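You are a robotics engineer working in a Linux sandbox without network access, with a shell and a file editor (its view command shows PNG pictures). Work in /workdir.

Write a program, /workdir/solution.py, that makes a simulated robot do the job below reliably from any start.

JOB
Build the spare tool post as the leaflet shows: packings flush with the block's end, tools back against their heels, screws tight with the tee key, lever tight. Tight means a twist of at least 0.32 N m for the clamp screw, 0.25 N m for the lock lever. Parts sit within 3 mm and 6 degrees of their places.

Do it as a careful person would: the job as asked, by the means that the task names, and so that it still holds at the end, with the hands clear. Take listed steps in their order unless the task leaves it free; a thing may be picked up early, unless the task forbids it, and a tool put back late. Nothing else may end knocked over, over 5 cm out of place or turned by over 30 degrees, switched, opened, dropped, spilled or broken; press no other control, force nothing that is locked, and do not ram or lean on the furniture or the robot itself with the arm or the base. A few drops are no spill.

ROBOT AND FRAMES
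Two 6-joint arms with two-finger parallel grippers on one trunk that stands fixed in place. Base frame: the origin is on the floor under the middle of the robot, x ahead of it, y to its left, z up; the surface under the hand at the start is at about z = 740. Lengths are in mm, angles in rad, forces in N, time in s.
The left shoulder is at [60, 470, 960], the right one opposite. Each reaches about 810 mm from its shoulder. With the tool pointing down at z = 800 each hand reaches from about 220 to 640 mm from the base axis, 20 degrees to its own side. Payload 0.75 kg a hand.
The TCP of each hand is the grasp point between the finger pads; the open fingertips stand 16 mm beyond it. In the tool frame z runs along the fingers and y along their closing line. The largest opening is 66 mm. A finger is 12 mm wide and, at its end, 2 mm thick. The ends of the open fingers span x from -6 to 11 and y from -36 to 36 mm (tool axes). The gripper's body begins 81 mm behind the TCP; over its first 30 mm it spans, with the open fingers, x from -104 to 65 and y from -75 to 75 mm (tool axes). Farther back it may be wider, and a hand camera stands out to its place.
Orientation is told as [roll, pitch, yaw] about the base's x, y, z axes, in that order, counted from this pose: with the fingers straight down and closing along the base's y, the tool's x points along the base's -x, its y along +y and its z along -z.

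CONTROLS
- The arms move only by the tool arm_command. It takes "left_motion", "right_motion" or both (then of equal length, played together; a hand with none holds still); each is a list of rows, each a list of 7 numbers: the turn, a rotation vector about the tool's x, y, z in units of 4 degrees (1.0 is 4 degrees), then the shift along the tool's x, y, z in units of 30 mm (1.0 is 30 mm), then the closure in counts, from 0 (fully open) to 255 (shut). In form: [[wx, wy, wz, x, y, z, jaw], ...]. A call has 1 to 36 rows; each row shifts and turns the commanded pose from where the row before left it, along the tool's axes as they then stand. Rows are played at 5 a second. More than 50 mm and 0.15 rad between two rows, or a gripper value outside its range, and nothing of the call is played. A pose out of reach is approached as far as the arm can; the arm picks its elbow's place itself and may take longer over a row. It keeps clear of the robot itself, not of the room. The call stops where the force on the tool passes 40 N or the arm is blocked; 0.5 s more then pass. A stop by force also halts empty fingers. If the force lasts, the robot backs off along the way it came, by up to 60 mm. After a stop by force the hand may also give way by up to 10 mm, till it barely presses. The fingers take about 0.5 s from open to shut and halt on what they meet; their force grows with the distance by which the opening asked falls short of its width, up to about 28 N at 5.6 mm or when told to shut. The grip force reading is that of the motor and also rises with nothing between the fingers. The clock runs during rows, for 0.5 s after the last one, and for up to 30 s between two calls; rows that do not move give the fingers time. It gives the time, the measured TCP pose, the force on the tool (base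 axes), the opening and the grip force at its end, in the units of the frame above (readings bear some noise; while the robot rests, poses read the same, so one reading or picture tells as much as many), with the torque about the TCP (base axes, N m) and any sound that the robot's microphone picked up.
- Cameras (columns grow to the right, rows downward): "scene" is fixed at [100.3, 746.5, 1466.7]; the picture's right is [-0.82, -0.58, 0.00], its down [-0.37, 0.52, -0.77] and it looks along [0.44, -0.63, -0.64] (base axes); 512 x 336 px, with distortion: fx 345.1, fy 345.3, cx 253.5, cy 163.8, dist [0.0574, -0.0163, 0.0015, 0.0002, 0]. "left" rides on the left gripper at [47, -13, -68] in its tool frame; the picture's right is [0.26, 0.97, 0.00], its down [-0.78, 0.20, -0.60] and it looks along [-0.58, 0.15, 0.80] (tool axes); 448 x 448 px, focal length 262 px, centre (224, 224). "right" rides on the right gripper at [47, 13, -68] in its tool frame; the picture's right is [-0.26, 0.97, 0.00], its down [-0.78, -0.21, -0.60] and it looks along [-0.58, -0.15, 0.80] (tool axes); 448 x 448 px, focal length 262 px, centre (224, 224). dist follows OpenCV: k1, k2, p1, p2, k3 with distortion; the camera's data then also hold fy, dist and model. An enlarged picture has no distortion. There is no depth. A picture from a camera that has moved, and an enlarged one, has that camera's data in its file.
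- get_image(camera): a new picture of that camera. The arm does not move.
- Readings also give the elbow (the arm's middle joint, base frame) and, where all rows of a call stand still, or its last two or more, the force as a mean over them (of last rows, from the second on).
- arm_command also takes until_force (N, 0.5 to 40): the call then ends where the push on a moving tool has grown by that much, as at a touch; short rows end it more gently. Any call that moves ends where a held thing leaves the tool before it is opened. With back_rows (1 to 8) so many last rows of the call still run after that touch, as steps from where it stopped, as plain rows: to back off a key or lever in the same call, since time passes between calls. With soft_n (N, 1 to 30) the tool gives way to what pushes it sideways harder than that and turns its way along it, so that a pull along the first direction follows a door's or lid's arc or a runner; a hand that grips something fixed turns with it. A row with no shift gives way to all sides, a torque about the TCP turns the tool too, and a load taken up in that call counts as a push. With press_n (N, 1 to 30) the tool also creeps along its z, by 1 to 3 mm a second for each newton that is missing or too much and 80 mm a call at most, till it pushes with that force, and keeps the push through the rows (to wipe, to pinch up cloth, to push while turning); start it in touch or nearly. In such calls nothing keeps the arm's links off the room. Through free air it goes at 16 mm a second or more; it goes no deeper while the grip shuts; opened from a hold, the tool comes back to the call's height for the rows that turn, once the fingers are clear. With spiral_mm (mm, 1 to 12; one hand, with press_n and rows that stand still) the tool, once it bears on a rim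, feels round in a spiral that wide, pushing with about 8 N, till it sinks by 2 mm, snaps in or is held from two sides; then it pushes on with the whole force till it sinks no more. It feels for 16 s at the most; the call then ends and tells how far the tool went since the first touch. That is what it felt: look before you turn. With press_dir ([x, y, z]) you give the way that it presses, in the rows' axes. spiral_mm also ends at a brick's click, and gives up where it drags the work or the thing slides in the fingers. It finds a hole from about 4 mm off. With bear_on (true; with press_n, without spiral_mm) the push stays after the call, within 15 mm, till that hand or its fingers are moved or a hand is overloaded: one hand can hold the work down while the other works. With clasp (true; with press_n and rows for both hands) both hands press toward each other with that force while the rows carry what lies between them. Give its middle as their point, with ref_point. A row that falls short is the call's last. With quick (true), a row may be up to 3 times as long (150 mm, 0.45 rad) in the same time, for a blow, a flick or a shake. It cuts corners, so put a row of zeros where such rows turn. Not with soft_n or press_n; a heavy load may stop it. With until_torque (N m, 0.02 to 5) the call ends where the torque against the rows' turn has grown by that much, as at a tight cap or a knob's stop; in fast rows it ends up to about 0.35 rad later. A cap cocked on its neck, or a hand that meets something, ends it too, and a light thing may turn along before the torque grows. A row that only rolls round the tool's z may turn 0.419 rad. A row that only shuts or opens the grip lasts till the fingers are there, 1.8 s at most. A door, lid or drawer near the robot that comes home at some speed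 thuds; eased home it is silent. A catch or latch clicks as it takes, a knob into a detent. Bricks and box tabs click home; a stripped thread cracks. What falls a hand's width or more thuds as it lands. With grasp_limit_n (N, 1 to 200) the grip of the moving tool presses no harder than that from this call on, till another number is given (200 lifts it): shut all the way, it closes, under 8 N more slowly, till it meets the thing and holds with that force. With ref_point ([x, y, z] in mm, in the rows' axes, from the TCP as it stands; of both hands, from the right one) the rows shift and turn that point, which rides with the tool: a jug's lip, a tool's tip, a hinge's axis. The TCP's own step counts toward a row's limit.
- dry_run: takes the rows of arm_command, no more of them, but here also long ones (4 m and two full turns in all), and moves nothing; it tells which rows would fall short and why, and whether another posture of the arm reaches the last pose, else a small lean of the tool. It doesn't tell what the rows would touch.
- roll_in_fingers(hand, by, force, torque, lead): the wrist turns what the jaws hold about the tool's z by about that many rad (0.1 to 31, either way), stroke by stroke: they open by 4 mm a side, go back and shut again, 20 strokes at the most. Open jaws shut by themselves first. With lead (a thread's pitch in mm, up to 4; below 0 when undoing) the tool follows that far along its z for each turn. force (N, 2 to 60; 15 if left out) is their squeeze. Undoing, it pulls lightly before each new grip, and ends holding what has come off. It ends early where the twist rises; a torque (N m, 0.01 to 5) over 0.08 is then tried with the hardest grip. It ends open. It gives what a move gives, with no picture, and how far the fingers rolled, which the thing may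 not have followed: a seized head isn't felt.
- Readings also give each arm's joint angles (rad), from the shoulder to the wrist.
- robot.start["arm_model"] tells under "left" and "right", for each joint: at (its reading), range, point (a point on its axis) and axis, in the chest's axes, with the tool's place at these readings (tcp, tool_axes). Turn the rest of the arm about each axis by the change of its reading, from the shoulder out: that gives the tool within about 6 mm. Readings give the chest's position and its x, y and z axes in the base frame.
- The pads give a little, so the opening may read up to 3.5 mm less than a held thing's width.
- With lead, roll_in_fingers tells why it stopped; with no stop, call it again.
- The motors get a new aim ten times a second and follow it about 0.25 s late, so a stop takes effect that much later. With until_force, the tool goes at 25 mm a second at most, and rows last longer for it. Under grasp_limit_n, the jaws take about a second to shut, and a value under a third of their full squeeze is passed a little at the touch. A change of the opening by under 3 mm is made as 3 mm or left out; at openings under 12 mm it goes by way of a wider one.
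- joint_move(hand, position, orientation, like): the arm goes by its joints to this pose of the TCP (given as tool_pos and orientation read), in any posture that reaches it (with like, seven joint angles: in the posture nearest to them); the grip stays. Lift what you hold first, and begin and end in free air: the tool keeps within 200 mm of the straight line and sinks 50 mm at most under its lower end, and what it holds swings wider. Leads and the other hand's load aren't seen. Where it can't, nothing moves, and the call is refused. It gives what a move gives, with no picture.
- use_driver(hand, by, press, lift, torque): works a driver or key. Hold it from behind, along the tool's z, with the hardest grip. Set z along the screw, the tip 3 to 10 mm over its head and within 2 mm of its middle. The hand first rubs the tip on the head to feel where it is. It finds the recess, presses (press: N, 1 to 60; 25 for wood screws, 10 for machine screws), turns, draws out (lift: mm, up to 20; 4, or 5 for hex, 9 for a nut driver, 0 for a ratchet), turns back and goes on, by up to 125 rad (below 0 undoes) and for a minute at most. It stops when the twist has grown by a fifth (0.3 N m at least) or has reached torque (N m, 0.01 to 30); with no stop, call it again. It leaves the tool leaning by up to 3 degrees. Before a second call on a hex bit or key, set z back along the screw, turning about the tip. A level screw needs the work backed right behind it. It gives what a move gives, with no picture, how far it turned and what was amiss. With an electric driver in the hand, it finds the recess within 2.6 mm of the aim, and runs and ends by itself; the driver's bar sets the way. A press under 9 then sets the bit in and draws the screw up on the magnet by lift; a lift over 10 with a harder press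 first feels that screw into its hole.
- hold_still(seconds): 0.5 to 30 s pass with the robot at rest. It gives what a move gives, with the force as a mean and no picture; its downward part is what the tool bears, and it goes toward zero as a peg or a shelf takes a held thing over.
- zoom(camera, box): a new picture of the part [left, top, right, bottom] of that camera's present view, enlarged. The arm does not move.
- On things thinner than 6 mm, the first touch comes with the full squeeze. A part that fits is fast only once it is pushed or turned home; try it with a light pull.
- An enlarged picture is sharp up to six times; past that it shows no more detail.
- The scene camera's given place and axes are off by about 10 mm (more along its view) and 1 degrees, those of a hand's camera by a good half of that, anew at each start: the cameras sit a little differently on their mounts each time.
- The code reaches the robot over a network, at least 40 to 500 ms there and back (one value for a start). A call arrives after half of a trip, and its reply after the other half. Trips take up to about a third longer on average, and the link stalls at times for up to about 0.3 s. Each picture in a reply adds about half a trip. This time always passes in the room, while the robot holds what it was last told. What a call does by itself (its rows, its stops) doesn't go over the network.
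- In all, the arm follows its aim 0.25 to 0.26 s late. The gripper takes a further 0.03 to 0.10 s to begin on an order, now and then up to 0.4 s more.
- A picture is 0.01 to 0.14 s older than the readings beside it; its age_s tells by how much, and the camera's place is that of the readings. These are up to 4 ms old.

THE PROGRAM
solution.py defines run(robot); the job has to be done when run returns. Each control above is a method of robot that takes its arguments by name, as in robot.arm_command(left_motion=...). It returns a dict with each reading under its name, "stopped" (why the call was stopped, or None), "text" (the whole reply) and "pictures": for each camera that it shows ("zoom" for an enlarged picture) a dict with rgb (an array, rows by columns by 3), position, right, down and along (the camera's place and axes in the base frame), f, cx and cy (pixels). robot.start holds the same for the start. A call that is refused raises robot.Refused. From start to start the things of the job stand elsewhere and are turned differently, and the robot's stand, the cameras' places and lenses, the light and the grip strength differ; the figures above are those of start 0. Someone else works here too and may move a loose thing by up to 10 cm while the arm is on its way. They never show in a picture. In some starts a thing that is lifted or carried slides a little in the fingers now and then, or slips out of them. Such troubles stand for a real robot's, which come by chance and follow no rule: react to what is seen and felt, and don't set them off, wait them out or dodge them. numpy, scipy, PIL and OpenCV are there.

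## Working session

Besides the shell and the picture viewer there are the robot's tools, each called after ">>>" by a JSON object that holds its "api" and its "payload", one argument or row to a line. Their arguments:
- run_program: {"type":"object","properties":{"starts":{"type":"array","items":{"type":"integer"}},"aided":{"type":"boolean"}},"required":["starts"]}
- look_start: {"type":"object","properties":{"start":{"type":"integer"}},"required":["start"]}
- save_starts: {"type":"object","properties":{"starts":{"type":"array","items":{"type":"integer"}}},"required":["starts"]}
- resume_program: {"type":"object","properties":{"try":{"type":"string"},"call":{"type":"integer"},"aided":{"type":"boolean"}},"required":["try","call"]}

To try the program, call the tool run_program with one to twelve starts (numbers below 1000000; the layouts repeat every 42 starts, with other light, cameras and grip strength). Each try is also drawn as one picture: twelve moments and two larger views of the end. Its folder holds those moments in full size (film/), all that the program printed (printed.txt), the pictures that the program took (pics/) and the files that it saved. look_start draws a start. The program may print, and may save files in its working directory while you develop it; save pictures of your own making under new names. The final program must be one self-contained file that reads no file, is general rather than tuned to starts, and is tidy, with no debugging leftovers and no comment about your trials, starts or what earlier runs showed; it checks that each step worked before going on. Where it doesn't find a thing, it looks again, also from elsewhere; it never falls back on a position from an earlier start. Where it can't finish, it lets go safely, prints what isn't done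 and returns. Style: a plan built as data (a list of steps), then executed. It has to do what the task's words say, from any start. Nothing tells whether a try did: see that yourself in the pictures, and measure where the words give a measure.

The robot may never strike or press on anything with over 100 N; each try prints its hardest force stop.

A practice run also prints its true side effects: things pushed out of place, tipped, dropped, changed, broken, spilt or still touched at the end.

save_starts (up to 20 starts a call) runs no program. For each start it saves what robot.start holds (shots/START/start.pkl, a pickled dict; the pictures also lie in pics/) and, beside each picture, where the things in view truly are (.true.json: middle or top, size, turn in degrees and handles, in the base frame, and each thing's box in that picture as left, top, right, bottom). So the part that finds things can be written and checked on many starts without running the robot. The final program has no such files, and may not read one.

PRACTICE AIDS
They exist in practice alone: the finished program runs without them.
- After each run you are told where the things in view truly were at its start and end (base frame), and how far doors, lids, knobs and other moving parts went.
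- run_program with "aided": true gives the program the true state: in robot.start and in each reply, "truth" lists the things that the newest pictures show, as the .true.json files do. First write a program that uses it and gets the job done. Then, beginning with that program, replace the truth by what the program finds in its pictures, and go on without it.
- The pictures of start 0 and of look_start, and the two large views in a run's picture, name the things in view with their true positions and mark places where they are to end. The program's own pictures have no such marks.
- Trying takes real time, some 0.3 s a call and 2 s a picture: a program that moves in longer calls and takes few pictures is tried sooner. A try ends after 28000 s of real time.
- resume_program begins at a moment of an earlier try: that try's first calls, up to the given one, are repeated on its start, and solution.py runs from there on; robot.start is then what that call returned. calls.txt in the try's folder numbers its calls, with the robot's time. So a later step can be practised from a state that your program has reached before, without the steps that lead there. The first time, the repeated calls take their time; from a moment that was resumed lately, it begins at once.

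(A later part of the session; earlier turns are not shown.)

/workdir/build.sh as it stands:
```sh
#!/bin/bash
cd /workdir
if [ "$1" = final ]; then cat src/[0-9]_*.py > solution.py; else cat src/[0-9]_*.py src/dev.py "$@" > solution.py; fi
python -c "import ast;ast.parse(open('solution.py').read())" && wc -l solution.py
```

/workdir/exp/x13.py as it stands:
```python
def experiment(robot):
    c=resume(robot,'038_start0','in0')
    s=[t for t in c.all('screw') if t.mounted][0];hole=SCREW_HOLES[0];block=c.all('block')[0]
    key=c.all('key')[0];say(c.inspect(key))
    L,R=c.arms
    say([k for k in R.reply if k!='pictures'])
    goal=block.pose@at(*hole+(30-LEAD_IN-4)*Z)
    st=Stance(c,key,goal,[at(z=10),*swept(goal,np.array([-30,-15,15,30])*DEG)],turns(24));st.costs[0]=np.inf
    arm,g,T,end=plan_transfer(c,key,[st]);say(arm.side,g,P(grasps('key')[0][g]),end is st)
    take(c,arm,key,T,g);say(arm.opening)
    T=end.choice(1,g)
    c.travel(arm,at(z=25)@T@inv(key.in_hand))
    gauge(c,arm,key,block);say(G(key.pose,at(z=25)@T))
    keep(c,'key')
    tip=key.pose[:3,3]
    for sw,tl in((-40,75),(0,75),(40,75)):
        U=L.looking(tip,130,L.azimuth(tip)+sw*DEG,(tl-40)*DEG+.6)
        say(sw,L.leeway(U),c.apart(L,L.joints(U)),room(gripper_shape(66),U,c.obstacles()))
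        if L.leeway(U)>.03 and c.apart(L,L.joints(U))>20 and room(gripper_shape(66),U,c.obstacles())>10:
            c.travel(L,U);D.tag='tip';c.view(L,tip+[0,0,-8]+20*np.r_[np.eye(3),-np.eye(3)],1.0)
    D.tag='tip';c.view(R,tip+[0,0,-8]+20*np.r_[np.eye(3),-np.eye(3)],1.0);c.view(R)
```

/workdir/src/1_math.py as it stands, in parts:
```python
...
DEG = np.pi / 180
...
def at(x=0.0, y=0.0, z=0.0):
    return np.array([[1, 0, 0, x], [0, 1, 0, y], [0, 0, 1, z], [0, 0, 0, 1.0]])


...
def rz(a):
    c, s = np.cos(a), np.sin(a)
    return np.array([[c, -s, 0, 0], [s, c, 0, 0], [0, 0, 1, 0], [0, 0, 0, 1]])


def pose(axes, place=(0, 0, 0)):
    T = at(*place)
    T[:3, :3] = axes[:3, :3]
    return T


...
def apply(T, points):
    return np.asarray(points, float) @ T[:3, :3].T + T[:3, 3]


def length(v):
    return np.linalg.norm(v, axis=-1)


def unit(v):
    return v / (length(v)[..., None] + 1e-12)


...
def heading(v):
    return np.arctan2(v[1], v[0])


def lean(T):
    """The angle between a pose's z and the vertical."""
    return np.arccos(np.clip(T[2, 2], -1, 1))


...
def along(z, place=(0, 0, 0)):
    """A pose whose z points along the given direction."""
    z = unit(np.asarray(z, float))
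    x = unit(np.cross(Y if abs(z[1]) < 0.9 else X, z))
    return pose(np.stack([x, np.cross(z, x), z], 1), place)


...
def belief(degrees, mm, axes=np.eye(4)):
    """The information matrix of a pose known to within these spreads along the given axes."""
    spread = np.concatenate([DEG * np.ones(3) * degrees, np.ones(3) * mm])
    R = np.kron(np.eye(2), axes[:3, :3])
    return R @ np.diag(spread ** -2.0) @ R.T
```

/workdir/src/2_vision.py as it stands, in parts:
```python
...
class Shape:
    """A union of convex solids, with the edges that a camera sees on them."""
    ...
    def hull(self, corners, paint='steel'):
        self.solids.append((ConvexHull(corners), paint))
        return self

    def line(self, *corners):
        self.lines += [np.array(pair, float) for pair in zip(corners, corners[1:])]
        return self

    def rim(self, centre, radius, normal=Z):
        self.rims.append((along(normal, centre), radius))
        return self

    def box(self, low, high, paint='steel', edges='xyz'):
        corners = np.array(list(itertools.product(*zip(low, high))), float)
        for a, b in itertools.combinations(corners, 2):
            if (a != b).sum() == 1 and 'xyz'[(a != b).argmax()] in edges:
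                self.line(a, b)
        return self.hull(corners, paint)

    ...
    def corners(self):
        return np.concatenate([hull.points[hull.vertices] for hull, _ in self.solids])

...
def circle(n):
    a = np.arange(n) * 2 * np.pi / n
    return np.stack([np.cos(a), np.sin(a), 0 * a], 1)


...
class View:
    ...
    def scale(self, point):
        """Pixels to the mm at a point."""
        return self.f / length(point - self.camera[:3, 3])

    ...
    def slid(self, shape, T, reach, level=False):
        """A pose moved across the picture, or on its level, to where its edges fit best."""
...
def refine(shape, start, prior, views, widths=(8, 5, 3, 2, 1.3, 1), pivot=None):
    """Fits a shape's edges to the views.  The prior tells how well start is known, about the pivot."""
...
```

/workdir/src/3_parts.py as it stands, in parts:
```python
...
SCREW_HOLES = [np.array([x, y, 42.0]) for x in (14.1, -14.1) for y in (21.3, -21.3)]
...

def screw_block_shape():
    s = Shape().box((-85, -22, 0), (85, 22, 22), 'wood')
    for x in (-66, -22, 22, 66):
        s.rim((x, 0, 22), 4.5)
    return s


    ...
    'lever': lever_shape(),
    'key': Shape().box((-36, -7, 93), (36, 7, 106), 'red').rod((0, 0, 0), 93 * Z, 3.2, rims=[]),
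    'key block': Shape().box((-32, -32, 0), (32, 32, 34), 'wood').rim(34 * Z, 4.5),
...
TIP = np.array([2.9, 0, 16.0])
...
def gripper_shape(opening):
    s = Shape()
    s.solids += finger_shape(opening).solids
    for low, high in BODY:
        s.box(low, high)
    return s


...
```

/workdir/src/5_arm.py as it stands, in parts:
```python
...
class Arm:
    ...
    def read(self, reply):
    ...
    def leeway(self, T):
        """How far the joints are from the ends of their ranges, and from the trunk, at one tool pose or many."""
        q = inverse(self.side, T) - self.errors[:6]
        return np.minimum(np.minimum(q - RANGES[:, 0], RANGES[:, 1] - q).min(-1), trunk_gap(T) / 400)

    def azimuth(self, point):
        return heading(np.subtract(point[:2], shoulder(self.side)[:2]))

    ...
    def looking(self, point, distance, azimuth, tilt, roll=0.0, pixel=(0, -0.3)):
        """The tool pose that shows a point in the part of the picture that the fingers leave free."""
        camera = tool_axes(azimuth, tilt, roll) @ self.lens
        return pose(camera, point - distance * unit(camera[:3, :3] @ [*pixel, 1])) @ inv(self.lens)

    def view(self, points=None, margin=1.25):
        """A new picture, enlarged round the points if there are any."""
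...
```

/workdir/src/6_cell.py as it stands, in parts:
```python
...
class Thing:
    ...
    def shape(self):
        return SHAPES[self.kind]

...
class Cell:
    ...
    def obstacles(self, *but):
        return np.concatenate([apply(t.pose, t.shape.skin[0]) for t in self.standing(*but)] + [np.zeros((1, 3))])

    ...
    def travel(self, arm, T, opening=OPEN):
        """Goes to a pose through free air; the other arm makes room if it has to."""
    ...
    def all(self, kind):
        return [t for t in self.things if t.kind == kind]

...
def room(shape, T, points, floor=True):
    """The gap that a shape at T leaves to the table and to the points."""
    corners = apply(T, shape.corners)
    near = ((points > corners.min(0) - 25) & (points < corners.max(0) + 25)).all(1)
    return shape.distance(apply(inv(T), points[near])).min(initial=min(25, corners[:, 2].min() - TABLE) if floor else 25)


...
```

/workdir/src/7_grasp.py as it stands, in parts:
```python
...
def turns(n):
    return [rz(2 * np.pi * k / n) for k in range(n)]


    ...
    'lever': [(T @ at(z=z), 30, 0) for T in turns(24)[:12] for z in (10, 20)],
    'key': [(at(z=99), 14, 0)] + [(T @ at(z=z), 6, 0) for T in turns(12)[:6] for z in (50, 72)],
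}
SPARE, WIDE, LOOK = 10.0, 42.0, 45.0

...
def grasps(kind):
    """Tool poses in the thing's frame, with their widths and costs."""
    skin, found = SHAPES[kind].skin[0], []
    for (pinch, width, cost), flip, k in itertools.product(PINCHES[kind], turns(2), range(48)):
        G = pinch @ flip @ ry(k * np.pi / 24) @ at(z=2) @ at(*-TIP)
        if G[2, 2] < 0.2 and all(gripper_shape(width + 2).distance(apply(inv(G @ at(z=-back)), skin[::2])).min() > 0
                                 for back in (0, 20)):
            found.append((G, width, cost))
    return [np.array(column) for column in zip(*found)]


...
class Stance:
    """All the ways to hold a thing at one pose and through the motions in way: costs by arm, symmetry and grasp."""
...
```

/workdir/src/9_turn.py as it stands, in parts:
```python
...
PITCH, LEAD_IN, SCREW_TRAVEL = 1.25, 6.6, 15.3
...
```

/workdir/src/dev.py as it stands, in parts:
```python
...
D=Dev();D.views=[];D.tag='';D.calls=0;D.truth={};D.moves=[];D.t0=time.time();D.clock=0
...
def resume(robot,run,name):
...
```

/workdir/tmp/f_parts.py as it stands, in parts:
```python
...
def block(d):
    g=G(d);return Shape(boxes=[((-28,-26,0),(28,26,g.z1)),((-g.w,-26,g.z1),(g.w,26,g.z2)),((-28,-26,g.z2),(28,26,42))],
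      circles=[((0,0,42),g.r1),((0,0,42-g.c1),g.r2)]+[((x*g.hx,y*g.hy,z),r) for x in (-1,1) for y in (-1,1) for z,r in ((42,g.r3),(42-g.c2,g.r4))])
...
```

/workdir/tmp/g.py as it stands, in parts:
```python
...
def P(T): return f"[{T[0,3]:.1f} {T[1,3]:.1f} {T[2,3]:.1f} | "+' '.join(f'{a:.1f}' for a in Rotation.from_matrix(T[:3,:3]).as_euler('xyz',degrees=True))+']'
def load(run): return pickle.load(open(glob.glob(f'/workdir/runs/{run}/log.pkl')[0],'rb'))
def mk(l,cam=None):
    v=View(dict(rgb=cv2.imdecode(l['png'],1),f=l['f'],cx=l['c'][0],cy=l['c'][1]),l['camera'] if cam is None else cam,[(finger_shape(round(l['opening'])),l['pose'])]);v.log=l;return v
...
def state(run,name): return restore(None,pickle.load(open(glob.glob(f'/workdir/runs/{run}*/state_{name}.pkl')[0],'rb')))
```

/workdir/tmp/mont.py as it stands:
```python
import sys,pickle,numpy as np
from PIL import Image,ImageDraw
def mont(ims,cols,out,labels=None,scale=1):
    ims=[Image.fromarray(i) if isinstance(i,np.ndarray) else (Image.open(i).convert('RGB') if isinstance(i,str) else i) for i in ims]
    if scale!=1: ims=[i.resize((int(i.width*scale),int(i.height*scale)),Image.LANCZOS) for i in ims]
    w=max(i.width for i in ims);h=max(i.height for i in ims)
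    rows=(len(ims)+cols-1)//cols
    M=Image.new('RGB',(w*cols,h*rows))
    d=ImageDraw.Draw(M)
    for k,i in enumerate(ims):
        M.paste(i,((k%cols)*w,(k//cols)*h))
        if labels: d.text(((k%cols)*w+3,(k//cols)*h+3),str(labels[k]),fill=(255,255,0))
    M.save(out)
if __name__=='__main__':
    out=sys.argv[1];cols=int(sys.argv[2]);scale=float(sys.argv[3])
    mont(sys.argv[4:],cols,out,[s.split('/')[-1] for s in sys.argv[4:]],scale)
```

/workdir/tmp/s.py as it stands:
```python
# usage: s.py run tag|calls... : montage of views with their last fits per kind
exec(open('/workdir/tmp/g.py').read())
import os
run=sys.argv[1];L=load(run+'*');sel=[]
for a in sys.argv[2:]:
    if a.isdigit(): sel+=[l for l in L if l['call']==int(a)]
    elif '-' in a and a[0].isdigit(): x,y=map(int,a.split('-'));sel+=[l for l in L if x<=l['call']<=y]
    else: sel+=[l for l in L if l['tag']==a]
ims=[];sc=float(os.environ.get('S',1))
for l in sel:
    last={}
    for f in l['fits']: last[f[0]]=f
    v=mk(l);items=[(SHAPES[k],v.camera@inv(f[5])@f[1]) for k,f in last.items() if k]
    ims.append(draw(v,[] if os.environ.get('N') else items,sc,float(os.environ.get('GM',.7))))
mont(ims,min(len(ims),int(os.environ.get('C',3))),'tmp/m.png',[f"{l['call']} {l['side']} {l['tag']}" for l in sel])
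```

>>> {"api": "resume_program", "payload": {
  "try": "038_start0",
  "call": 474,
  "aided": true
}}

```text
start 0: the program ran to its end; ended at 1089 s after 4 calls; force stops 0; side effects: none; picture: runs/040_start0/film.png
truly, at the start (base frame, mm): bronze pivot sleeve middle [442.0, 23.0, 764.0], turned 88.0 degrees; seating ring middle [723.0, 318.0, 744.0], turned 32.0 degrees; slotted tool block middle [529.0, 233.0, 761.0], turned 90.0 degrees; heeled packing middle [431.0, 447.0, 748.0], turned -113.0 degrees; green lathe tool middle [679.0, 426.0, 746.0], turned -100.0 degrees; heeled packing middle [402.0, 303.0, 748.0], turned 177.0 degrees; green lathe tool middle [540.0, 388.0, 746.0], turned -107.0 degrees; tall post collar middle [542.0, -382.0, 754.0], turned 34.0 degrees; brass thrust washer middle [659.0, -107.0, 762.0], turned -126.0 degrees; clamp screw middle [412.0, -49.0, 745.0], turned -64.0 degrees; clamp screw middle [546.0, -171.0, 745.0], turned -115.0 degrees; clamp screw middle [367.0, -268.0, 745.0], turned 87.0 degrees; clamp screw middle [370.0, -354.0, 745.0], turned 96.0 degrees; lock lever middle [650.0, -264.0, 751.0], turned -16.0 degrees; screw block middle [450.0, -280.0, 751.0], turned -90.0 degrees; washer peg middle [659.0, -107.0, 752.0], turned -126.0 degrees
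truly, at the end (base frame, mm): bronze pivot sleeve middle [560.0, 30.0, 818.0], turned 119.0 degrees; seating ring middle [560.0, 30.0, 798.0], turned -90.0 degrees; slotted tool block middle [560.0, 30.0, 823.0], turned 90.0 degrees; heeled packing middle [574.0, 9.0, 820.0], turned 91.0 degrees; green lathe tool middle [558.0, 8.0, 823.0], turned 91.0 degrees; heeled packing middle [548.0, 51.0, 820.0], turned -89.0 degrees; green lathe tool middle [564.0, 51.0, 823.0], turned -89.0 degrees; tall post collar middle [542.0, -382.0, 754.0], turned 34.0 degrees; brass thrust washer middle [659.0, -107.0, 762.0], turned -126.0 degrees; clamp screw middle [412.0, -49.0, 745.0], turned -64.0 degrees; clamp screw middle [575.0, 51.0, 852.0], turned 74.0 degrees; clamp screw middle [367.0, -268.0, 745.0], turned 87.0 degrees; clamp screw middle [370.0, -354.0, 745.0], turned 96.0 degrees; lock lever middle [650.0, -264.0, 751.0], turned -16.0 degrees; red tee key middle [690.0, -361.0, 799.0], turned -66.0 degrees; key block middle [690.0, -361.0, 757.0], turned -66.0 degrees
```

```bash
cd /workdir && A=1 ./L | cut -c1-420; S=1 C=3 python tmp/s.py 040 take gauge tip
```

```text
/workdir/runs/040_start0
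 478 1088s inspect key True [686.8 -359.8 744.0 | 0.1 -0.0 -65.1] (rot [-0.35 -0.26 -0.21] mm [ 1.34 -1.59 -1.41])
 478 1088s True
 478 1088s ['stopped', 'text', 'clock', 'left_tool_pos', 'left_orientation', 'left_contact_force', 'left_ft_torque', 'left_opening', 'left_grasp_force', 'left_joint angles', 'left_elbow', 'right_tool_pos', 'right_orientation', 'ri
 478 1088s Traceback (most recent call last):
 File "solution.py", line 1725, in run
 try: experiment(robot)
 ~~~~~~~~~~^^^^^^^
 File "solution.py", line 1776, in experiment
 arm,g,T,end=plan_transfer(c,key,[st]);say(arm.side,g,P(grasps('key')[0][g]),end is st)
 ~~~~~~~~~~~~~^^^^^^^^^^^^
 File "solution.py", line 1290, in plan_transfer
 raise Trouble(f'there is no way to take the {thing.kind} to its place')
<run_path>.Trouble: there is no way to take the key to its place

 478 1088s real 8 cpu 3Traceback (most recent call last):
  File "/workdir/tmp/s.py", line 15, in <module>
    mont(ims,min(len(ims),int(os.environ.get('C',3))),'tmp/m.png',[f"{l['call']} {l['side']} {l['tag']}" for l in sel])
    ~~~~^^^^^^^^^^^^^^^^^^^^^^^^^^^^^^^^^^^^^^^^^^^^^^^^^^^^^^^^^^^^^^^^^^^^^^^^^^^^^^^^^^^^^^^^^^^^^^^^^^^^^^^^^^^^^^^
  File "/workdir/tmp/mont.py", line 6, in mont
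    w=max(i.width for i in ims);h=max(i.height for i in ims)
ValueError: max() iterable argument is empty
```

```bash
cd /workdir && sed -i 's/\[at(z=10),\*swept(goal,np.array(\[-30,-15,15,30\])\*DEG)\]/[at(z=10),at(z=25)]/; s/    say(\[k for k in R.reply.*//' exp/x13.py && python - <<'E'
exec(open('/workdir/tmp/g.py').read())
c=state('038','in0');key=c.all('key')[0];block=c.all('block')[0];hole=SCREW_HOLES[0]
goal=block.pose@at(*hole+(30-LEAD_IN-4)*Z)
st=Stance(c,key,goal,[at(z=10),at(z=25)],turns(24));s0=Stance(c,key,key.pose)
G=grasps('key')[0];print(len(G))
a=st.costs[1].min(0);b=s0.costs[1].min(0)
for g in np.argsort(a+b)[:8]: print(g,P(G[g]),180-lean(G[g])/DEG,a[g],b[g])
E
./build.sh exp/x13.py
```

```text
323
162 [7.0 12.2 74.7 | -180.0 -67.5 -120.0] 67.50000000000001 3.633041508772784 1.1098324962489499
172 [-7.0 -12.2 74.7 | 180.0 -67.5 60.0] 67.50000000000001 3.633041508772789 1.1098324962489499
225 [0.0 14.0 74.7 | -180.0 -67.5 -90.0] 67.50000000000001 3.633041508772784 1.1110978997014707
240 [-0.0 -14.0 74.7 | 180.0 -67.5 90.0] 67.50000000000001 3.6330415087727945 1.1110978997014707
171 [5.9 10.2 80.0 | -180.0 67.5 60.0] 67.50000000000001 3.734857341276479 1.1165068398152895
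234 [0.0 11.8 80.0 | 180.0 67.5 90.0] 67.50000000000001 3.734857341276479 1.1171562893601914
219 [-0.0 -11.8 80.0 | -180.0 67.5 -90.0] 67.50000000000001 3.7348573412764843 1.1171562893601914
200 [0.0 11.8 58.0 | 180.0 67.5 90.0] 67.50000000000001 3.7438599936932437 1.2983716768283866
1788 solution.py
```

>>> {"api": "resume_program", "payload": {
  "try": "038_start0",
  "call": 474,
  "aided": true
}}

```text
start 0: the program ran to its end; ended at 1104 s after 10 calls; force stops 0; side effects: none; picture: runs/041_start0/film.png
truly, at the start (base frame, mm): bronze pivot sleeve middle [442.0, 23.0, 764.0], turned 88.0 degrees; seating ring middle [723.0, 318.0, 744.0], turned 32.0 degrees; slotted tool block middle [529.0, 233.0, 761.0], turned 90.0 degrees; heeled packing middle [431.0, 447.0, 748.0], turned -113.0 degrees; green lathe tool middle [679.0, 426.0, 746.0], turned -100.0 degrees; heeled packing middle [402.0, 303.0, 748.0], turned 177.0 degrees; green lathe tool middle [540.0, 388.0, 746.0], turned -107.0 degrees; tall post collar middle [542.0, -382.0, 754.0], turned 34.0 degrees; brass thrust washer middle [659.0, -107.0, 762.0], turned -126.0 degrees; clamp screw middle [412.0, -49.0, 745.0], turned -64.0 degrees; clamp screw middle [546.0, -171.0, 745.0], turned -115.0 degrees; clamp screw middle [367.0, -268.0, 745.0], turned 87.0 degrees; clamp screw middle [370.0, -354.0, 745.0], turned 96.0 degrees; lock lever middle [650.0, -264.0, 751.0], turned -16.0 degrees; screw block middle [450.0, -280.0, 751.0], turned -90.0 degrees; washer peg middle [659.0, -107.0, 752.0], turned -126.0 degrees
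truly, at the end (base frame, mm): bronze pivot sleeve middle [560.0, 30.0, 818.0], turned 119.0 degrees; seating ring middle [560.0, 30.0, 798.0], turned -90.0 degrees; slotted tool block middle [560.0, 30.0, 823.0], turned 90.0 degrees; heeled packing middle [574.0, 9.0, 820.0], turned 91.0 degrees; green lathe tool middle [558.0, 8.0, 823.0], turned 91.0 degrees; heeled packing middle [548.0, 51.0, 820.0], turned -89.0 degrees; green lathe tool middle [564.0, 51.0, 823.0], turned -89.0 degrees; tall post collar middle [542.0, -382.0, 754.0], turned 34.0 degrees; brass thrust washer middle [659.0, -107.0, 762.0], turned -126.0 degrees; clamp screw middle [412.0, -49.0, 745.0], turned -64.0 degrees; clamp screw middle [575.0, 51.0, 852.0], turned 74.0 degrees; clamp screw middle [367.0, -268.0, 745.0], turned 87.0 degrees; clamp screw middle [370.0, -354.0, 745.0], turned 96.0 degrees; lock lever middle [650.0, -264.0, 751.0], turned -16.0 degrees; red tee key middle [691.0, -359.0, 799.0], turned -66.0 degrees; key block middle [690.0, -361.0, 757.0], turned -66.0 degrees
```

```bash
cd /workdir && A=1 ./L | cut -c1-420; S=1 C=4 python tmp/s.py 041 take gauge tip
```

```text
/workdir/runs/041_start0
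 478 1089s inspect key True [687.3 -358.9 743.2 | -0.0 0.3 -64.9] (rot [-0.07 0. 0.01] mm [ 1.84 -0.69 -2.21])
 478 1089s True
 478 1089s right 234 [0.0 11.8 80.0 | 180.0 67.5 90.0] True
 484 1104s Traceback (most recent call last):
 File "solution.py", line 1725, in run
 try: experiment(robot)
 ~~~~~~~~~~^^^^^^^
 File "solution.py", line 1777, in experiment
 take(c,arm,key,T,g);say(arm.opening)
 ~~~~^^^^^^^^^^^^^^^
 File "solution.py", line 1740, in g
 try: r=f(*a,**k)
 ~^^^^^^^^
 File "solution.py", line 1318, in take
 check_hold(arm)
 ~~~~~~~~~~^^^^^
 File "solution.py", line 1299, in check_hold
 raise Trouble(f'the {thing.kind} is not in the fingers')
<run_path>.Trouble: the key is not in the fingers

 484 1104s real 14 cpu 3
```

View /workdir/tmp/m.png

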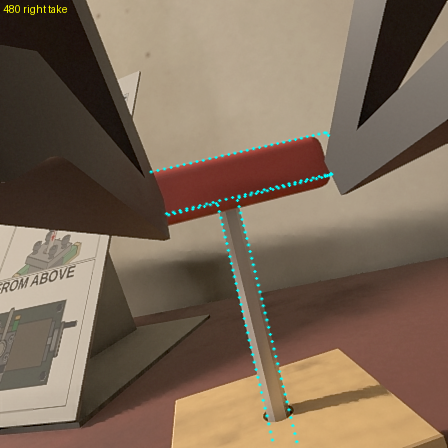

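```bash
cd /workdir && cat > exp/x14.py <<'E'
def experiment(robot):
    c=resume(robot,'038_start0','in0')
    key=c.all('key')[0];L,R=c.arms;D.tag='k'
    top=apply(key.pose,(0,0,95))
    for sw,tl,d in((0,50,150),(-50,60,150),(50,60,150),(0,95,150),(-50,95,150),(50,95,150)):
        U=R.looking(top,d,R.azimuth(top)+sw*DEG,(tl-25)*DEG)
        if R.leeway(U)>.03 and room(gripper_shape(66),U,c.obstacles())>10:
            c.travel(R,U);c.view(R,apply(key.pose,key.shape.corners),1.0);c.view(R,top+18*np.r_[np.eye(3),-np.eye(3)],1.0)
E
./build.sh exp/x14.py; sed -n 1,125p src/2_vision.py
```

```text
1775 solution.py

# ---------------------------------------------------------------- models and how they are fitted to pictures

class Shape:
    """A union of convex solids, with the edges that a camera sees on them."""

    def __init__(self):
        self.solids, self.lines, self.rims, self.rods, self.sampled = [], [], [], [], {}

    def hull(self, corners, paint='steel'):
        self.solids.append((ConvexHull(corners), paint))
        return self

    def line(self, *corners):
        self.lines += [np.array(pair, float) for pair in zip(corners, corners[1:])]
        return self

    def rim(self, centre, radius, normal=Z):
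        self.rims.append((along(normal, centre), radius))
        return self

    def box(self, low, high, paint='steel', edges='xyz'):
        corners = np.array(list(itertools.product(*zip(low, high))), float)
        for a, b in itertools.combinations(corners, 2):
            if (a != b).sum() == 1 and 'xyz'[(a != b).argmax()] in edges:
                self.line(a, b)
        return self.hull(corners, paint)

    def rod(self, start, end, radius, paint='steel', rims=(0, 1)):
        T, height = along(np.subtract(end, start), start), length(np.subtract(end, start))
        self.rods.append((T, height, radius))
        self.rims += [(T @ at(z=k * height), radius) for k in rims]
        return self.hull(np.concatenate([apply(T @ at(z=z), radius * circle(16)) for z in (0, height)]), paint)

    def planes(self):
        faces = [np.unique(hull.equations.round(6), axis=0) for hull, _ in self.solids]
        return np.concatenate(faces), np.cumsum([0] + [len(f) for f in faces[:-1]])

    def corners(self):
        return np.concatenate([hull.points[hull.vertices] for hull, _ in self.solids])

    def middle(self):
        return (self.corners.min(0) + self.corners.max(0)) / 2

    def radius(self):
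        return length(self.corners - self.middle).max()

    def skin(self):
        """Points all over the surface, and the paint of each."""
        points, paints = [], []
        for hull, paint in self.solids:
            found, step = [], np.clip(np.cbrt(hull.volume) / 10, 1.5, 5 if self.radius < 200 else 10)
            for triangle in hull.points[hull.simplices]:
                n = int(2 * length(triangle - triangle[[1, 2, 0]]).max() / step) + 1
                i, j = np.triu_indices(n + 1)
                found.append(np.stack([i, j - i, n - j], 1) @ triangle / n)
            found = np.concatenate(found)
            points.append(found[np.unique(np.floor(found / step + 0.01), axis=0, return_index=True)[1]])
            paints += [paint] * len(points[-1])
        return np.concatenate(points), np.array(paints)

    def distance(self, points):
        """How far each point is outside the shape (less than the true distance near corners)."""
        planes, firsts = self.planes
        return np.maximum.reduceat(points @ planes[:, :3].T + planes[:, 3], firsts, 1).min(1)

    def hides(self, eye, points, inset=0.25):
        planes, firsts = self.planes
        near = points @ planes[:, :3].T + planes[:, 3] + inset
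        fall = near - (planes[:, :3] @ eye + planes[:, 3] + inset)
        cut = near / np.where(abs(fall) < 1e-9, 1e-9, fall)
        enter = np.maximum.reduceat(np.where(fall > -1e-9, cut, 0), firsts, 1)
        leave = np.minimum.reduceat(np.where(fall > -1e-9, 1, cut), firsts, 1)
        return (np.maximum(enter, 0) < np.minimum(leave, 1)).any(1)

    def edges(self, eye, step):
        """Points on the edges that the shape itself leaves in sight, and the edges' directions."""
        step = 1.4 ** round(np.log(step) / np.log(1.4))
        if step not in self.sampled:
            pieces = [sample_line(a, b, step) for a, b in self.lines]
            for T, radius in self.rims:
                ring = circle(max(8, int(2 * np.pi * radius / step)))
                pieces.append((apply(T, radius * ring), np.cross(Z, ring) @ T[:3, :3].T))
            self.sampled[step] = [tuple(np.concatenate(part) for part in zip(*pieces))]
        pieces = list(self.sampled[step])
        for T, height, radius in self.rods:
            e = apply(inv(T), eye)
            for side in (-1, 1):
                foot = T @ rz(heading(e) + side * np.arccos(min(1, radius / length(e[:2]))))
                pieces.append(sample_line(*apply(foot, [[radius, 0, 0], [radius, 0, height]]), step))
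        points, directions = (np.concatenate(part) for part in zip(*pieces))
        seen = ~self.hides(eye, points) if self.solids else np.ones(len(points), bool)
        return points[seen], directions[seen]


def circle(n):
    a = np.arange(n) * 2 * np.pi / n
    return np.stack([np.cos(a), np.sin(a), 0 * a], 1)


def sample_line(a, b, step):
    n = max(1, int(length(b - a) / step))
    return a + np.outer((np.arange(n) + 0.5) / n, b - a), np.tile(unit(b - a), (n, 1))


MARGIN = 60
TINTS = {'table': [(0.3, 0.1), (0.45, 0.16)], 'steel': [(0.06, 0.04), (0.14, 0.16)],
         'brass': [(0.23, 0.6), (0.08, 0.4)], 'wood': [(0.28, 0.4)], 'bronze': [(0.52, 0.42), (0.65, 0.6)],
         'green': [(-0.45, 0.4)], 'red': [(0.8, 0.12)]}
PAINTS = [*TINTS, 'dark']


def edge_strength(across, lengthwise):
    g = np.maximum(across - 1.5 * lengthwise, 0) ** 2
    return g / (g + 0.025 ** 2)


class View:
    """A picture with the pose of its camera, and the (shape, pose) pairs that may block its sight."""
```

>>> {"api": "resume_program", "payload": {
  "try": "038_start0",
  "call": 474,
  "aided": true
}}

```text
start 0: the program ran to its end; ended at 1119 s after 17 calls; force stops 0; side effects: none; picture: runs/042_start0/film.png
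truly, at the start (base frame, mm): bronze pivot sleeve middle [442.0, 23.0, 764.0], turned 88.0 degrees; seating ring middle [723.0, 318.0, 744.0], turned 32.0 degrees; slotted tool block middle [529.0, 233.0, 761.0], turned 90.0 degrees; heeled packing middle [431.0, 447.0, 748.0], turned -113.0 degrees; green lathe tool middle [679.0, 426.0, 746.0], turned -100.0 degrees; heeled packing middle [402.0, 303.0, 748.0], turned 177.0 degrees; green lathe tool middle [540.0, 388.0, 746.0], turned -107.0 degrees; tall post collar middle [542.0, -382.0, 754.0], turned 34.0 degrees; brass thrust washer middle [659.0, -107.0, 762.0], turned -126.0 degrees; clamp screw middle [412.0, -49.0, 745.0], turned -64.0 degrees; clamp screw middle [546.0, -171.0, 745.0], turned -115.0 degrees; clamp screw middle [367.0, -268.0, 745.0], turned 87.0 degrees; clamp screw middle [370.0, -354.0, 745.0], turned 96.0 degrees; lock lever middle [650.0, -264.0, 751.0], turned -16.0 degrees; screw block middle [450.0, -280.0, 751.0], turned -90.0 degrees; washer peg middle [659.0, -107.0, 752.0], turned -126.0 degrees
truly, at the end (base frame, mm): bronze pivot sleeve middle [560.0, 30.0, 818.0], turned 119.0 degrees; seating ring middle [560.0, 30.0, 798.0], turned -90.0 degrees; slotted tool block middle [560.0, 30.0, 823.0], turned 90.0 degrees; heeled packing middle [574.0, 9.0, 820.0], turned 91.0 degrees; green lathe tool middle [558.0, 8.0, 823.0], turned 91.0 degrees; heeled packing middle [548.0, 51.0, 820.0], turned -89.0 degrees; green lathe tool middle [564.0, 51.0, 823.0], turned -89.0 degrees; tall post collar middle [542.0, -382.0, 754.0], turned 34.0 degrees; brass thrust washer middle [659.0, -107.0, 762.0], turned -126.0 degrees; clamp screw middle [412.0, -49.0, 745.0], turned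 -64.0 degrees; clamp screw middle [575.0, 51.0, 852.0], turned 74.0 degrees; clamp screw middle [367.0, -268.0, 745.0], turned 87.0 degrees; clamp screw middle [370.0, -354.0, 745.0], turned 96.0 degrees; lock lever middle [650.0, -264.0, 751.0], turned -16.0 degrees; red tee key middle [690.0, -361.0, 799.0], turned -66.0 degrees; key block middle [690.0, -361.0, 757.0], turned -66.0 degrees
```

```bash
cd /workdir && A=1 ./L | cut -c1-420; S=0.9 C=4 python tmp/s.py 042 k; sed -n 125,290p src/2_vision.py
```

```text
/workdir/runs/042_start0
 491 1118s real 20 cpu 2

    def __init__(self, picture, camera, blockers=()):
        self.rgb, self.f, self.camera, self.blockers = picture['rgb'], picture['f'], camera, list(blockers)
        self.centre = np.array([picture['cx'], picture['cy']]) - 0.5
        smooth = cv2.GaussianBlur(self.rgb.astype(np.float32), (0, 0), 1.0)
        level = cv2.GaussianBlur(smooth.mean(2), (0, 0), 5)[..., None] + 14
        self.gx, self.gy = (cv2.Sobel(smooth, cv2.CV_32F, *d, scale=1 / 8) / level for d in ((1, 0), (0, 1)))

    def pixels(self, points):
        P = apply(inv(self.camera), points)
        return self.centre + self.f * P[..., :2] / np.maximum(P[..., 2:], 1)

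    def ground(self, pixels, height):
        """Where the rays through these pixels meet a level plane."""
        flat = (np.asarray(pixels, float) - self.centre) / self.f
        rays = flat @ self.camera[:3, :2].T + self.camera[:3, 2]
        return self.camera[:3, 3] + rays * (height - self.camera[2, 3]) / np.minimum(rays[..., 2:], -0.05)

    def sees(self, points):
        u, eye = self.pixels(points), self.camera[:3, 3]
        seen = ((u > 2) & (u < len(self.rgb) - 3)).all(1) & ((points - eye) @ self.camera[:3, 2] > 15)
        for shape, T in self.blockers:
            rays, middle = points[seen] - eye, apply(T, shape.middle) - eye
            if (length(np.cross(unit(rays), middle)) < shape.radius).any():
                seen[seen] = ~shape.hides(apply(inv(T), eye), apply(inv(T), points[seen]))
        return seen

    def outline(self, shape, T, spacing=7):
        """The points of a shape's edges in sight, their pixels and the edges' normals there."""
        eye = apply(inv(T), self.camera[:3, 3])
        points, directions = shape.edges(eye, max(0.5, spacing * length(eye) / self.f))
        points = apply(T, points)
        seen = self.sees(points)
        points, directions = points[seen], directions[seen] @ T[:3, :3].T
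        u = self.pixels(points)
        return points, u, unit(self.pixels(points + 0.01 * directions) - u)[:, ::-1] * [1, -1]

    def crossings(self, u, normals, reach):
        """The picture's edges met along each normal: how far away they are and how clear."""
        steps, tangents = np.arange(-reach, reach + 1), normals[:, ::-1] * [1, -1]
        gx = gy = 0
        for aside in (-1.5, 0, 1.5):
            where = ((u + aside * tangents)[:, None] + steps[:, None] * normals[:, None]).astype(np.float32)
            gx, gy = (s + cv2.remap(g, where, None, cv2.INTER_LINEAR) / 3 for s, g in ((gx, self.gx), (gy, self.gy)))
        across, lengthwise = (length(gx * d[:, None, :1] + gy * d[:, None, 1:]) for d in (normals, tangents))
        a, b, c = across[:, :-2], across[:, 1:-1], across[:, 2:]
        offsets = steps[1:-1] + np.clip((a - c) / np.minimum(2 * (a - 2 * b + c), -1e-9), -0.5, 0.5)
        return offsets, np.where((b >= a) & (b > c), edge_strength(b, lengthwise[:, 1:-1]), 0)

    def edge_maps(self):
        """For eight directions, how near each pixel is to an edge with that normal."""
        maps = []
        for c, s, _ in circle(16)[:8]:
            g = edge_strength(length(self.gx * c + self.gy * s), length(self.gy * c - self.gx * s))
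            maps.append(cv2.GaussianBlur(cv2.dilate(g.astype(np.float32), np.ones((3, 3))), (0, 0), 1.5))
        return np.pad(maps, ((0, 0), (MARGIN, MARGIN), (MARGIN, MARGIN)))

    def paints(self):
        """How much each pixel looks like each paint, by the logarithms of red / green and green / blue."""
        logs = np.log(cv2.GaussianBlur(self.rgb.astype(np.float32), (0, 0), 1.0) + 18)
        u, v, level = logs[..., 0] - logs[..., 1], logs[..., 1] - logs[..., 2], logs[..., 0]
        misfit = np.array([np.min([(u - a) ** 2 + (v - b) ** 2 for a, b in tints], 0) for tints in TINTS.values()])
        like = np.exp((misfit.min(0) - misfit) / 0.01)
        like /= like.sum(0)
        glare = like[1] * (self.rgb[..., 1] > 225) / 2
        like[1:3] += [-glare, glare]
        usual = np.average(level, weights=like[0] + 1e-6)
        return np.dstack([*like, like[1] * np.clip(0.5 + 3 * (usual - level), 0, 1)])

    def silhouette(self, *placed):
        """For each pixel, the number of the paint that the (shape, pose) pairs put there, else 0."""
        mask = np.zeros(self.rgb.shape[:2], np.uint8)
        for shape, T in placed:
            for hull, paint in shape.solids:
                corners = apply(T, hull.points)
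                if ((corners - self.camera[:3, 3]) @ self.camera[:3, 2]).max() > 15:
                    outline = cv2.convexHull(np.int32(8 * self.pixels(corners)))
                    cv2.fillConvexPoly(mask, outline, PAINTS.index(paint), shift=3)
        return mask

    def clear(self):
        """The pixels that no blocker covers."""
        return cv2.erode(np.uint8(self.silhouette(*self.blockers) == 0), np.ones((5, 5)), borderValue=0)

    def scale(self, point):
        """Pixels to the mm at a point."""
        return self.f / length(point - self.camera[:3, 3])

    def overlap(self, shape, T):
        """How well a shape covers its paints, and leaves none of them uncovered close by."""
        mask = self.silhouette((shape, T))
        near = cv2.dilate(mask, np.ones((int(16 * self.scale(apply(T, shape.middle))) | 1,) * 2))
        where = (near > 0) & (self.clear > 0)
        paints, inside = self.paints[where], mask[where] > 0
        like = 0.6 * (1 - paints[:, 0]) + 0.4 * paints[np.arange(len(paints)), np.where(inside, mask[where], near[where])]
        return like[inside].sum() / (inside.sum() + like[~inside].sum() + 1)

    def best_shift(self, shape, T, reach):
        """The shift in pixels that lays a shape's edges best on the picture's, and how well."""
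        points, u, normals = self.outline(shape, T, 8)
        total, reach = 0, int(min(reach, MARGIN))
        for (a, b), k in zip(u.round().astype(int) + MARGIN, np.round(heading(normals.T) * 8 / np.pi).astype(int) % 8):
            total = total + self.edge_maps[k, b - reach:b + reach + 1:2, a - reach:a + reach + 1:2]
        if len(u) == 0:
            return np.zeros(2), 0.0
        return np.array(np.unravel_index(total.argmax(), total.shape))[::-1] * 2 - reach, total.max() / (len(u) + 5)

    def slid(self, shape, T, reach, level=False):
        """A pose moved across the picture, or on its level, to where its edges fit best."""
        middle = apply(T, shape.middle if shape.solids else np.zeros(3))
        shift, _ = self.best_shift(shape, T, reach)
        if level:
            return at(*self.ground(self.pixels(middle) + shift, middle[2]) - middle) @ T
        return at(*self.camera[:3, :2] @ shift * apply(inv(self.camera), middle)[2] / self.f) @ T


@dataclass
class Fit:
    pose: np.ndarray
    information: np.ndarray
    score: float
    points: int


def refine(shape, start, prior, views, widths=(8, 5, 3, 2, 1.3, 1), pivot=None):
    """Fits a shape's edges to the views.  The prior tells how well start is known, about the pivot."""
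    to_pivot = np.eye(4) if pivot is None else at(*apply(inv(start), pivot))
    first = T = start @ to_pivot
    for width in widths:
        rows, offsets, strengths = [], [], []
        for view in views:
            points, u, normals = view.outline(shape, T @ inv(to_pivot))
            if len(points) < 3:
                continue
            P = apply(inv(view.camera), points)
            pull = view.f / P[:, 2:] * np.c_[normals, -(normals * P[:, :2]).sum(1) / P[:, 2]] @ view.camera[:3, :3].T
            rows.append(np.c_[np.cross(points - T[:3, 3], pull), pull])
            for store, found in zip((offsets, strengths), view.crossings(u, normals, int(3 * width + 2))):
                store.append(found)
        if sum(map(len, rows)) < 8:
            return Fit(start, np.zeros((6, 6)), 0.0, 0)
        J, offsets, strengths = (np.concatenate(part) for part in (rows, offsets, strengths))
        step, so_far = np.zeros(6), gap(T, first)
        for _ in range(4):
            votes = strengths * np.exp(-0.5 * ((offsets - (J @ step)[:, None]) / width) ** 2)
            total = votes.sum(1)
            weights = total / (total + 0.25) / (2 * width) ** 2
            information = J.T @ (J * weights[:, None])
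            wanted = (votes * offsets).sum(1) / (total + 1e-9)
            step = np.linalg.solve(information + prior, J.T @ (weights * wanted) - prior @ so_far)
        T = nudge(T, step)
    score = (strengths * np.exp(-0.5 * ((offsets - (J @ step)[:, None]) / 1.5) ** 2)).max(1).mean()
    return Fit(T @ inv(to_pivot), information, score, len(J))
```

View /workdir/tmp/m.png

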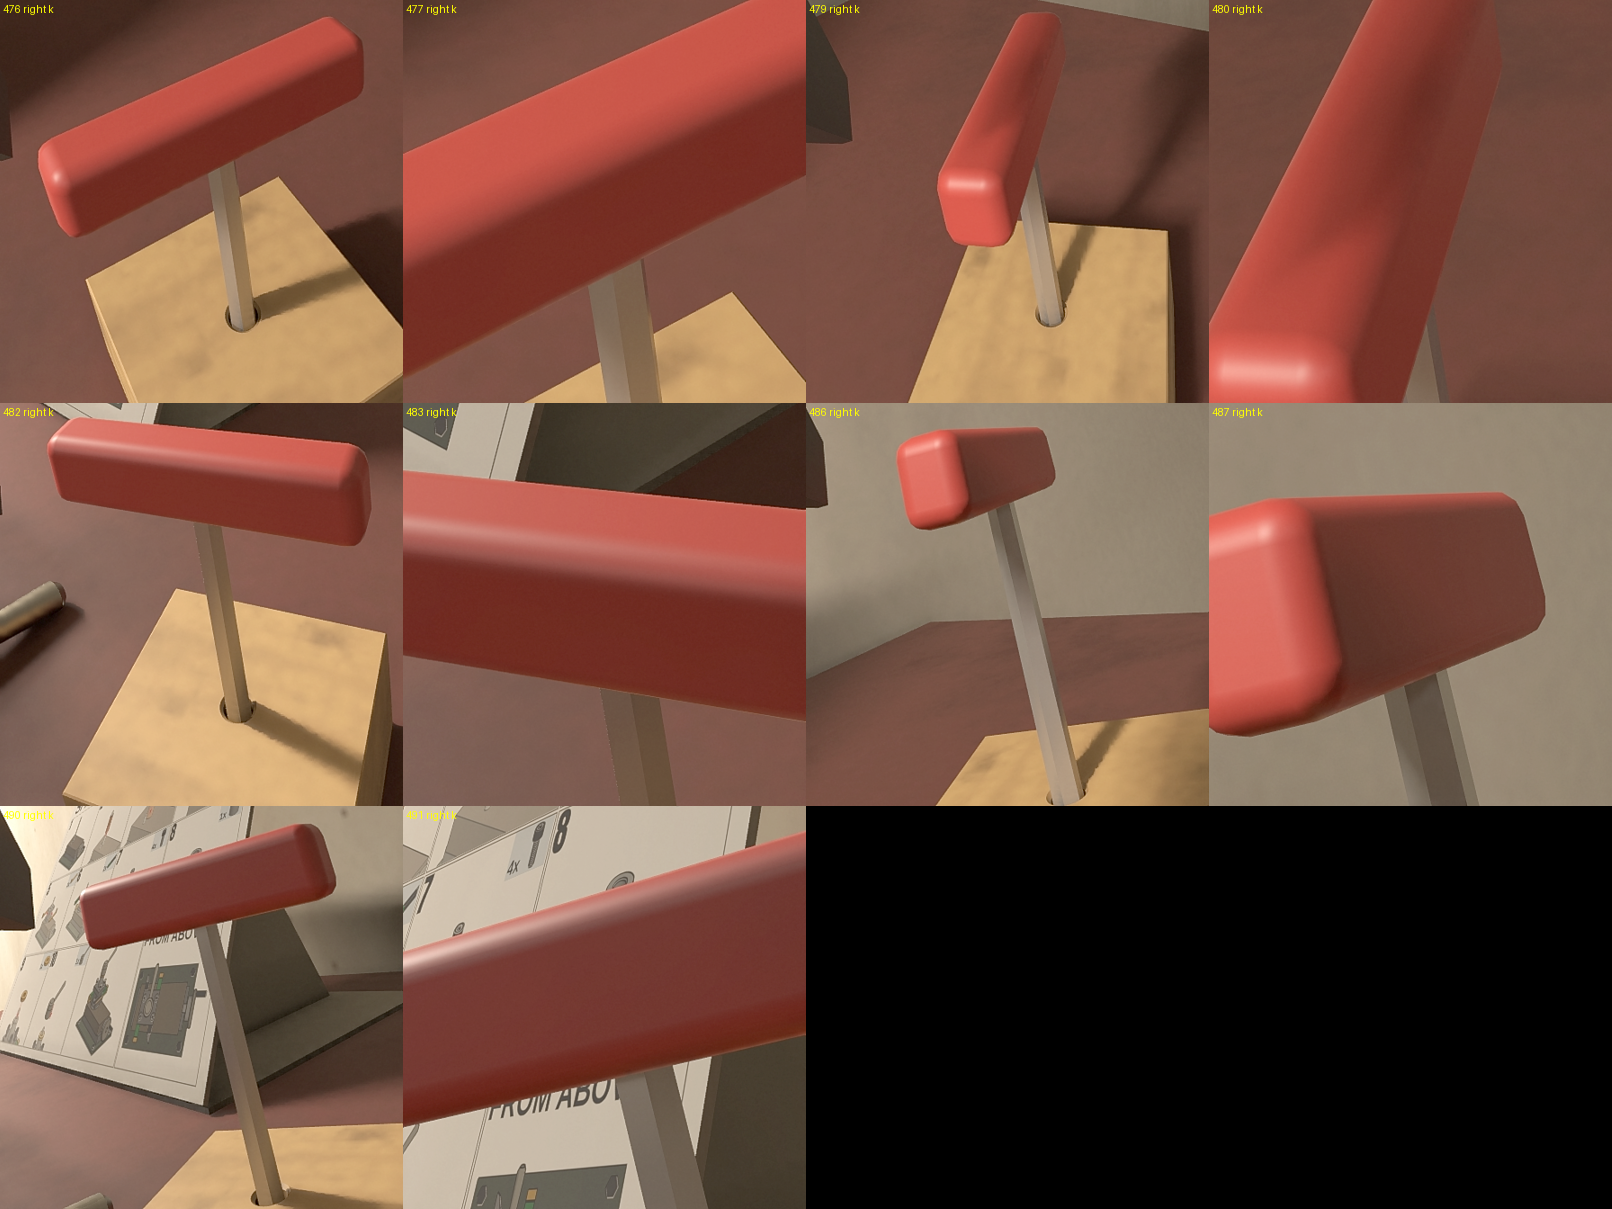

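```bash
cd /workdir && python - <<'E'
p='/workdir/src/2_vision.py';s=open(p).read()
s=s.replace('''    def rod(self, start''','''    def rounded_box(self, low, high, radius, paint):
        inner = Shape().box(np.add(low, radius), np.subtract(high, radius))
        self.rods += [(along(b - a, a), length(b - a), radius) for a, b in inner.lines]
        bulges = radius * unit(np.array(list(itertools.product((-1, -0.4, 0, 0.4, 1), repeat=3))))
        return self.hull((inner.corners[:, None] + bulges).reshape(-1, 3), paint)

    def rod(self, start''')
open(p,'w').write(s)
E
cat > tmp/key.py <<'E'
exec(open('/workdir/tmp/g.py').read())
L=load('042*');V=[mk(l) for l in L];c=state('038','in0');K=c.all('key')[0].pose
def shape(h,r,hexr,turn,w=14):
    s=Shape().rounded_box((-36,-w/2,106-h),(36,w/2,106),r,'red')
    ring=apply(rz(turn*DEG),hexr*circle(6))
    for p in ring: s.line(p,p+(106-h)*Z)
    return s.hull(np.r_[ring,ring+(106-h)*Z])
def score(sh):
    out=[]
    for i in range(0,10,2):
        f=refine(sh,V[i].slid(sh,K,30),belief(1,4),V[i:i+2],(10,7,5,3,2,1.3,1),apply(K,(0,0,90)));out.append(f)
    return out
for h in (14,16,18):
    for r in (2.5,3.5): print(h,r,np.array([f.score for f in score(shape(h,r,3.3,0))]))
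for hr in (2.9,3.2,3.46):
    for t in (0,30): print(hr,t,np.array([f.score for f in score(shape(16,3,hr,t))]))
E
python tmp/key.py
```

```text
14 2.5 [0.65 0.57 0.62 0.59 0.7 ]
14 3.5 [0.6  0.68 0.55 0.58 0.69]
16 2.5 [0.69 0.6  0.69 0.73 0.75]
16 3.5 [0.69 0.72 0.69 0.74 0.77]
18 2.5 [0.58 0.57 0.58 0.74 0.75]
18 3.5 [0.63 0.74 0.64 0.81 0.78]
2.9 0 [0.57 0.65 0.5  0.61 0.6 ]
2.9 30 [0.49 0.67 0.54 0.67 0.62]
3.2 0 [0.64 0.71 0.67 0.7  0.71]
3.2 30 [0.52 0.67 0.46 0.63 0.6 ]
3.46 0 [0.69 0.74 0.67 0.72 0.83]
3.46 30 [0.46 0.65 0.49 0.61 0.56]
```

```bash
cd /workdir && python - <<'E'
p='/workdir/src/3_parts.py';s=open(p).read()
s=s.replace('''def screw_block_shape():''','''def key_shape():
    s, hexagon = Shape().rounded_box((-36, -7, 89.5), (36, 7, 106), 3.2, 'red'), 3.46 * circle(6)
    for corner in hexagon:
        s.line(corner, corner + 89.5 * Z)
    return s.line(*hexagon, hexagon[0]).hull(np.concatenate([hexagon, hexagon + 89.5 * Z]))


def screw_block_shape():''')
s=s.replace("""Shape().box((-36, -7, 93), (36, 7, 106), 'red').rod((0, 0, 0), 93 * Z, 3.2, rims=[]),""","key_shape(),")
open(p,'w').write(s)
p='/workdir/src/7_grasp.py';s=open(p).read()
s=s.replace("""[(at(z=99), 14, 0)] + [(T @ at(z=z), 6, 0) for T in turns(12)[:6] for z in (50, 72)],""","""[(at(z=98), 14, 0)] + [(T @ at(z=z), 6, 0) for T in turns(6)[:3] for z in (50, 70)],""")
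s=s.replace("@ at(z=2) @ at(*-TIP)","@ at(z=DEPTHS.get(kind, 2)) @ at(*-TIP)").replace("SPARE, WIDE, LOOK","DEPTHS = {'key': 7}\nSPARE, WIDE, LOOK")
open(p,'w').write(s)
E
cat > tmp/sock.py <<'E'
exec(open('/workdir/tmp/g.py').read())
L=load('038*')
for l in L:
    f=[f for f in l['fits'] if f[0]=='screw']
    if l['tag']=='gauge' and f and l['call'] in(493,546,596,636,637,695,989,1020,1021,1034,1059):
        v=mk(l,f[-1][5]);T=max(f,key=lambda f:f[2])[1];top=apply(T,30*Z)
        head=Shape().rim((0,0,0),5.7)
        res=[]
        for r in (3.5,3.7,3.9):
            h=r*circle(6);sh=Shape().line(*h,h[0])
            fs=[refine(sh,at(*top)@rz(a*DEG),belief((.1,.1,5),.4),[v],(5,3,2,1.3,1)) for a in range(0,60,10)]
            b=max(fs,key=lambda f:f.score);res.append((r,round(b.score,2),round(heading(b.pose[:3,0])/DEG%60,1),round(min(f.score for f in fs),2)))
        t=[t for t in l['truth'] if 'clamp screw' in t['name'] and length(np.subtract(t['centre'][:2],top[:2]))<9]
        print(l['call'],l['side'],round(v.scale(top),1),round(lean(along(v.camera[:3,3]-top))/DEG),np.array(res).tolist(),t and t[0]['yaw']%60)
E
python tmp/sock.py
```

```text
493 left 4.5 44 [[3.5, 0.94, 50.3, 0.72], [3.7, 0.86, 50.4, 0.7], [3.9, 0.74, 51.0, 0.66]] 20.0
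546 left 4.6 56 [[3.5, 0.9, 30.8, 0.63], [3.7, 0.79, 30.3, 0.56], [3.9, 0.79, 20.5, 0.66]] 5.0
596 left 8.0 7 [[3.5, 0.98, 39.3, 0.39], [3.7, 0.74, 40.2, 0.52], [3.9, 0.68, 10.0, 0.51]] 9.0
636 left 8.0 6 [[3.5, 0.98, 39.4, 0.45], [3.7, 0.73, 39.8, 0.5], [3.9, 0.68, 39.5, 0.54]] 8.0
637 right 3.4 73 [[3.5, 0.0, 0.0, 0.0], [3.7, 0.0, 0.0, 0.0], [3.9, 0.0, 0.0, 0.0]] 8.0
695 left 3.2 58 [[3.5, 0.0, 0.0, 0.0], [3.7, 0.0, 0.0, 0.0], [3.9, 0.0, 0.0, 0.0]] 9.0
989 left 6.7 45 [[3.5, 0.83, 31.0, 0.39], [3.7, 0.66, 30.7, 0.41], [3.9, 0.63, 18.7, 0.51]] 3.0
1020 left 7.7 2 [[3.5, 0.96, 30.5, 0.37], [3.7, 0.76, 29.8, 0.45], [3.9, 0.67, 59.1, 0.5]] 0.0
1021 right 3.6 72 [[3.5, 0.0, 0.0, 0.0], [3.7, 0.0, 0.0, 0.0], [3.9, 0.0, 0.0, 0.0]] 0.0
1034 left 7.6 28 [[3.5, 0.84, 39.0, 0.46], [3.7, 0.71, 38.5, 0.41], [3.9, 0.63, 40.9, 0.5]] 6.0
1059 left 6.6 4 [[3.5, 0.89, 32.2, 0.43], [3.7, 0.74, 31.9, 0.56], [3.9, 0.75, 40.0, 0.56]] 4.0
```

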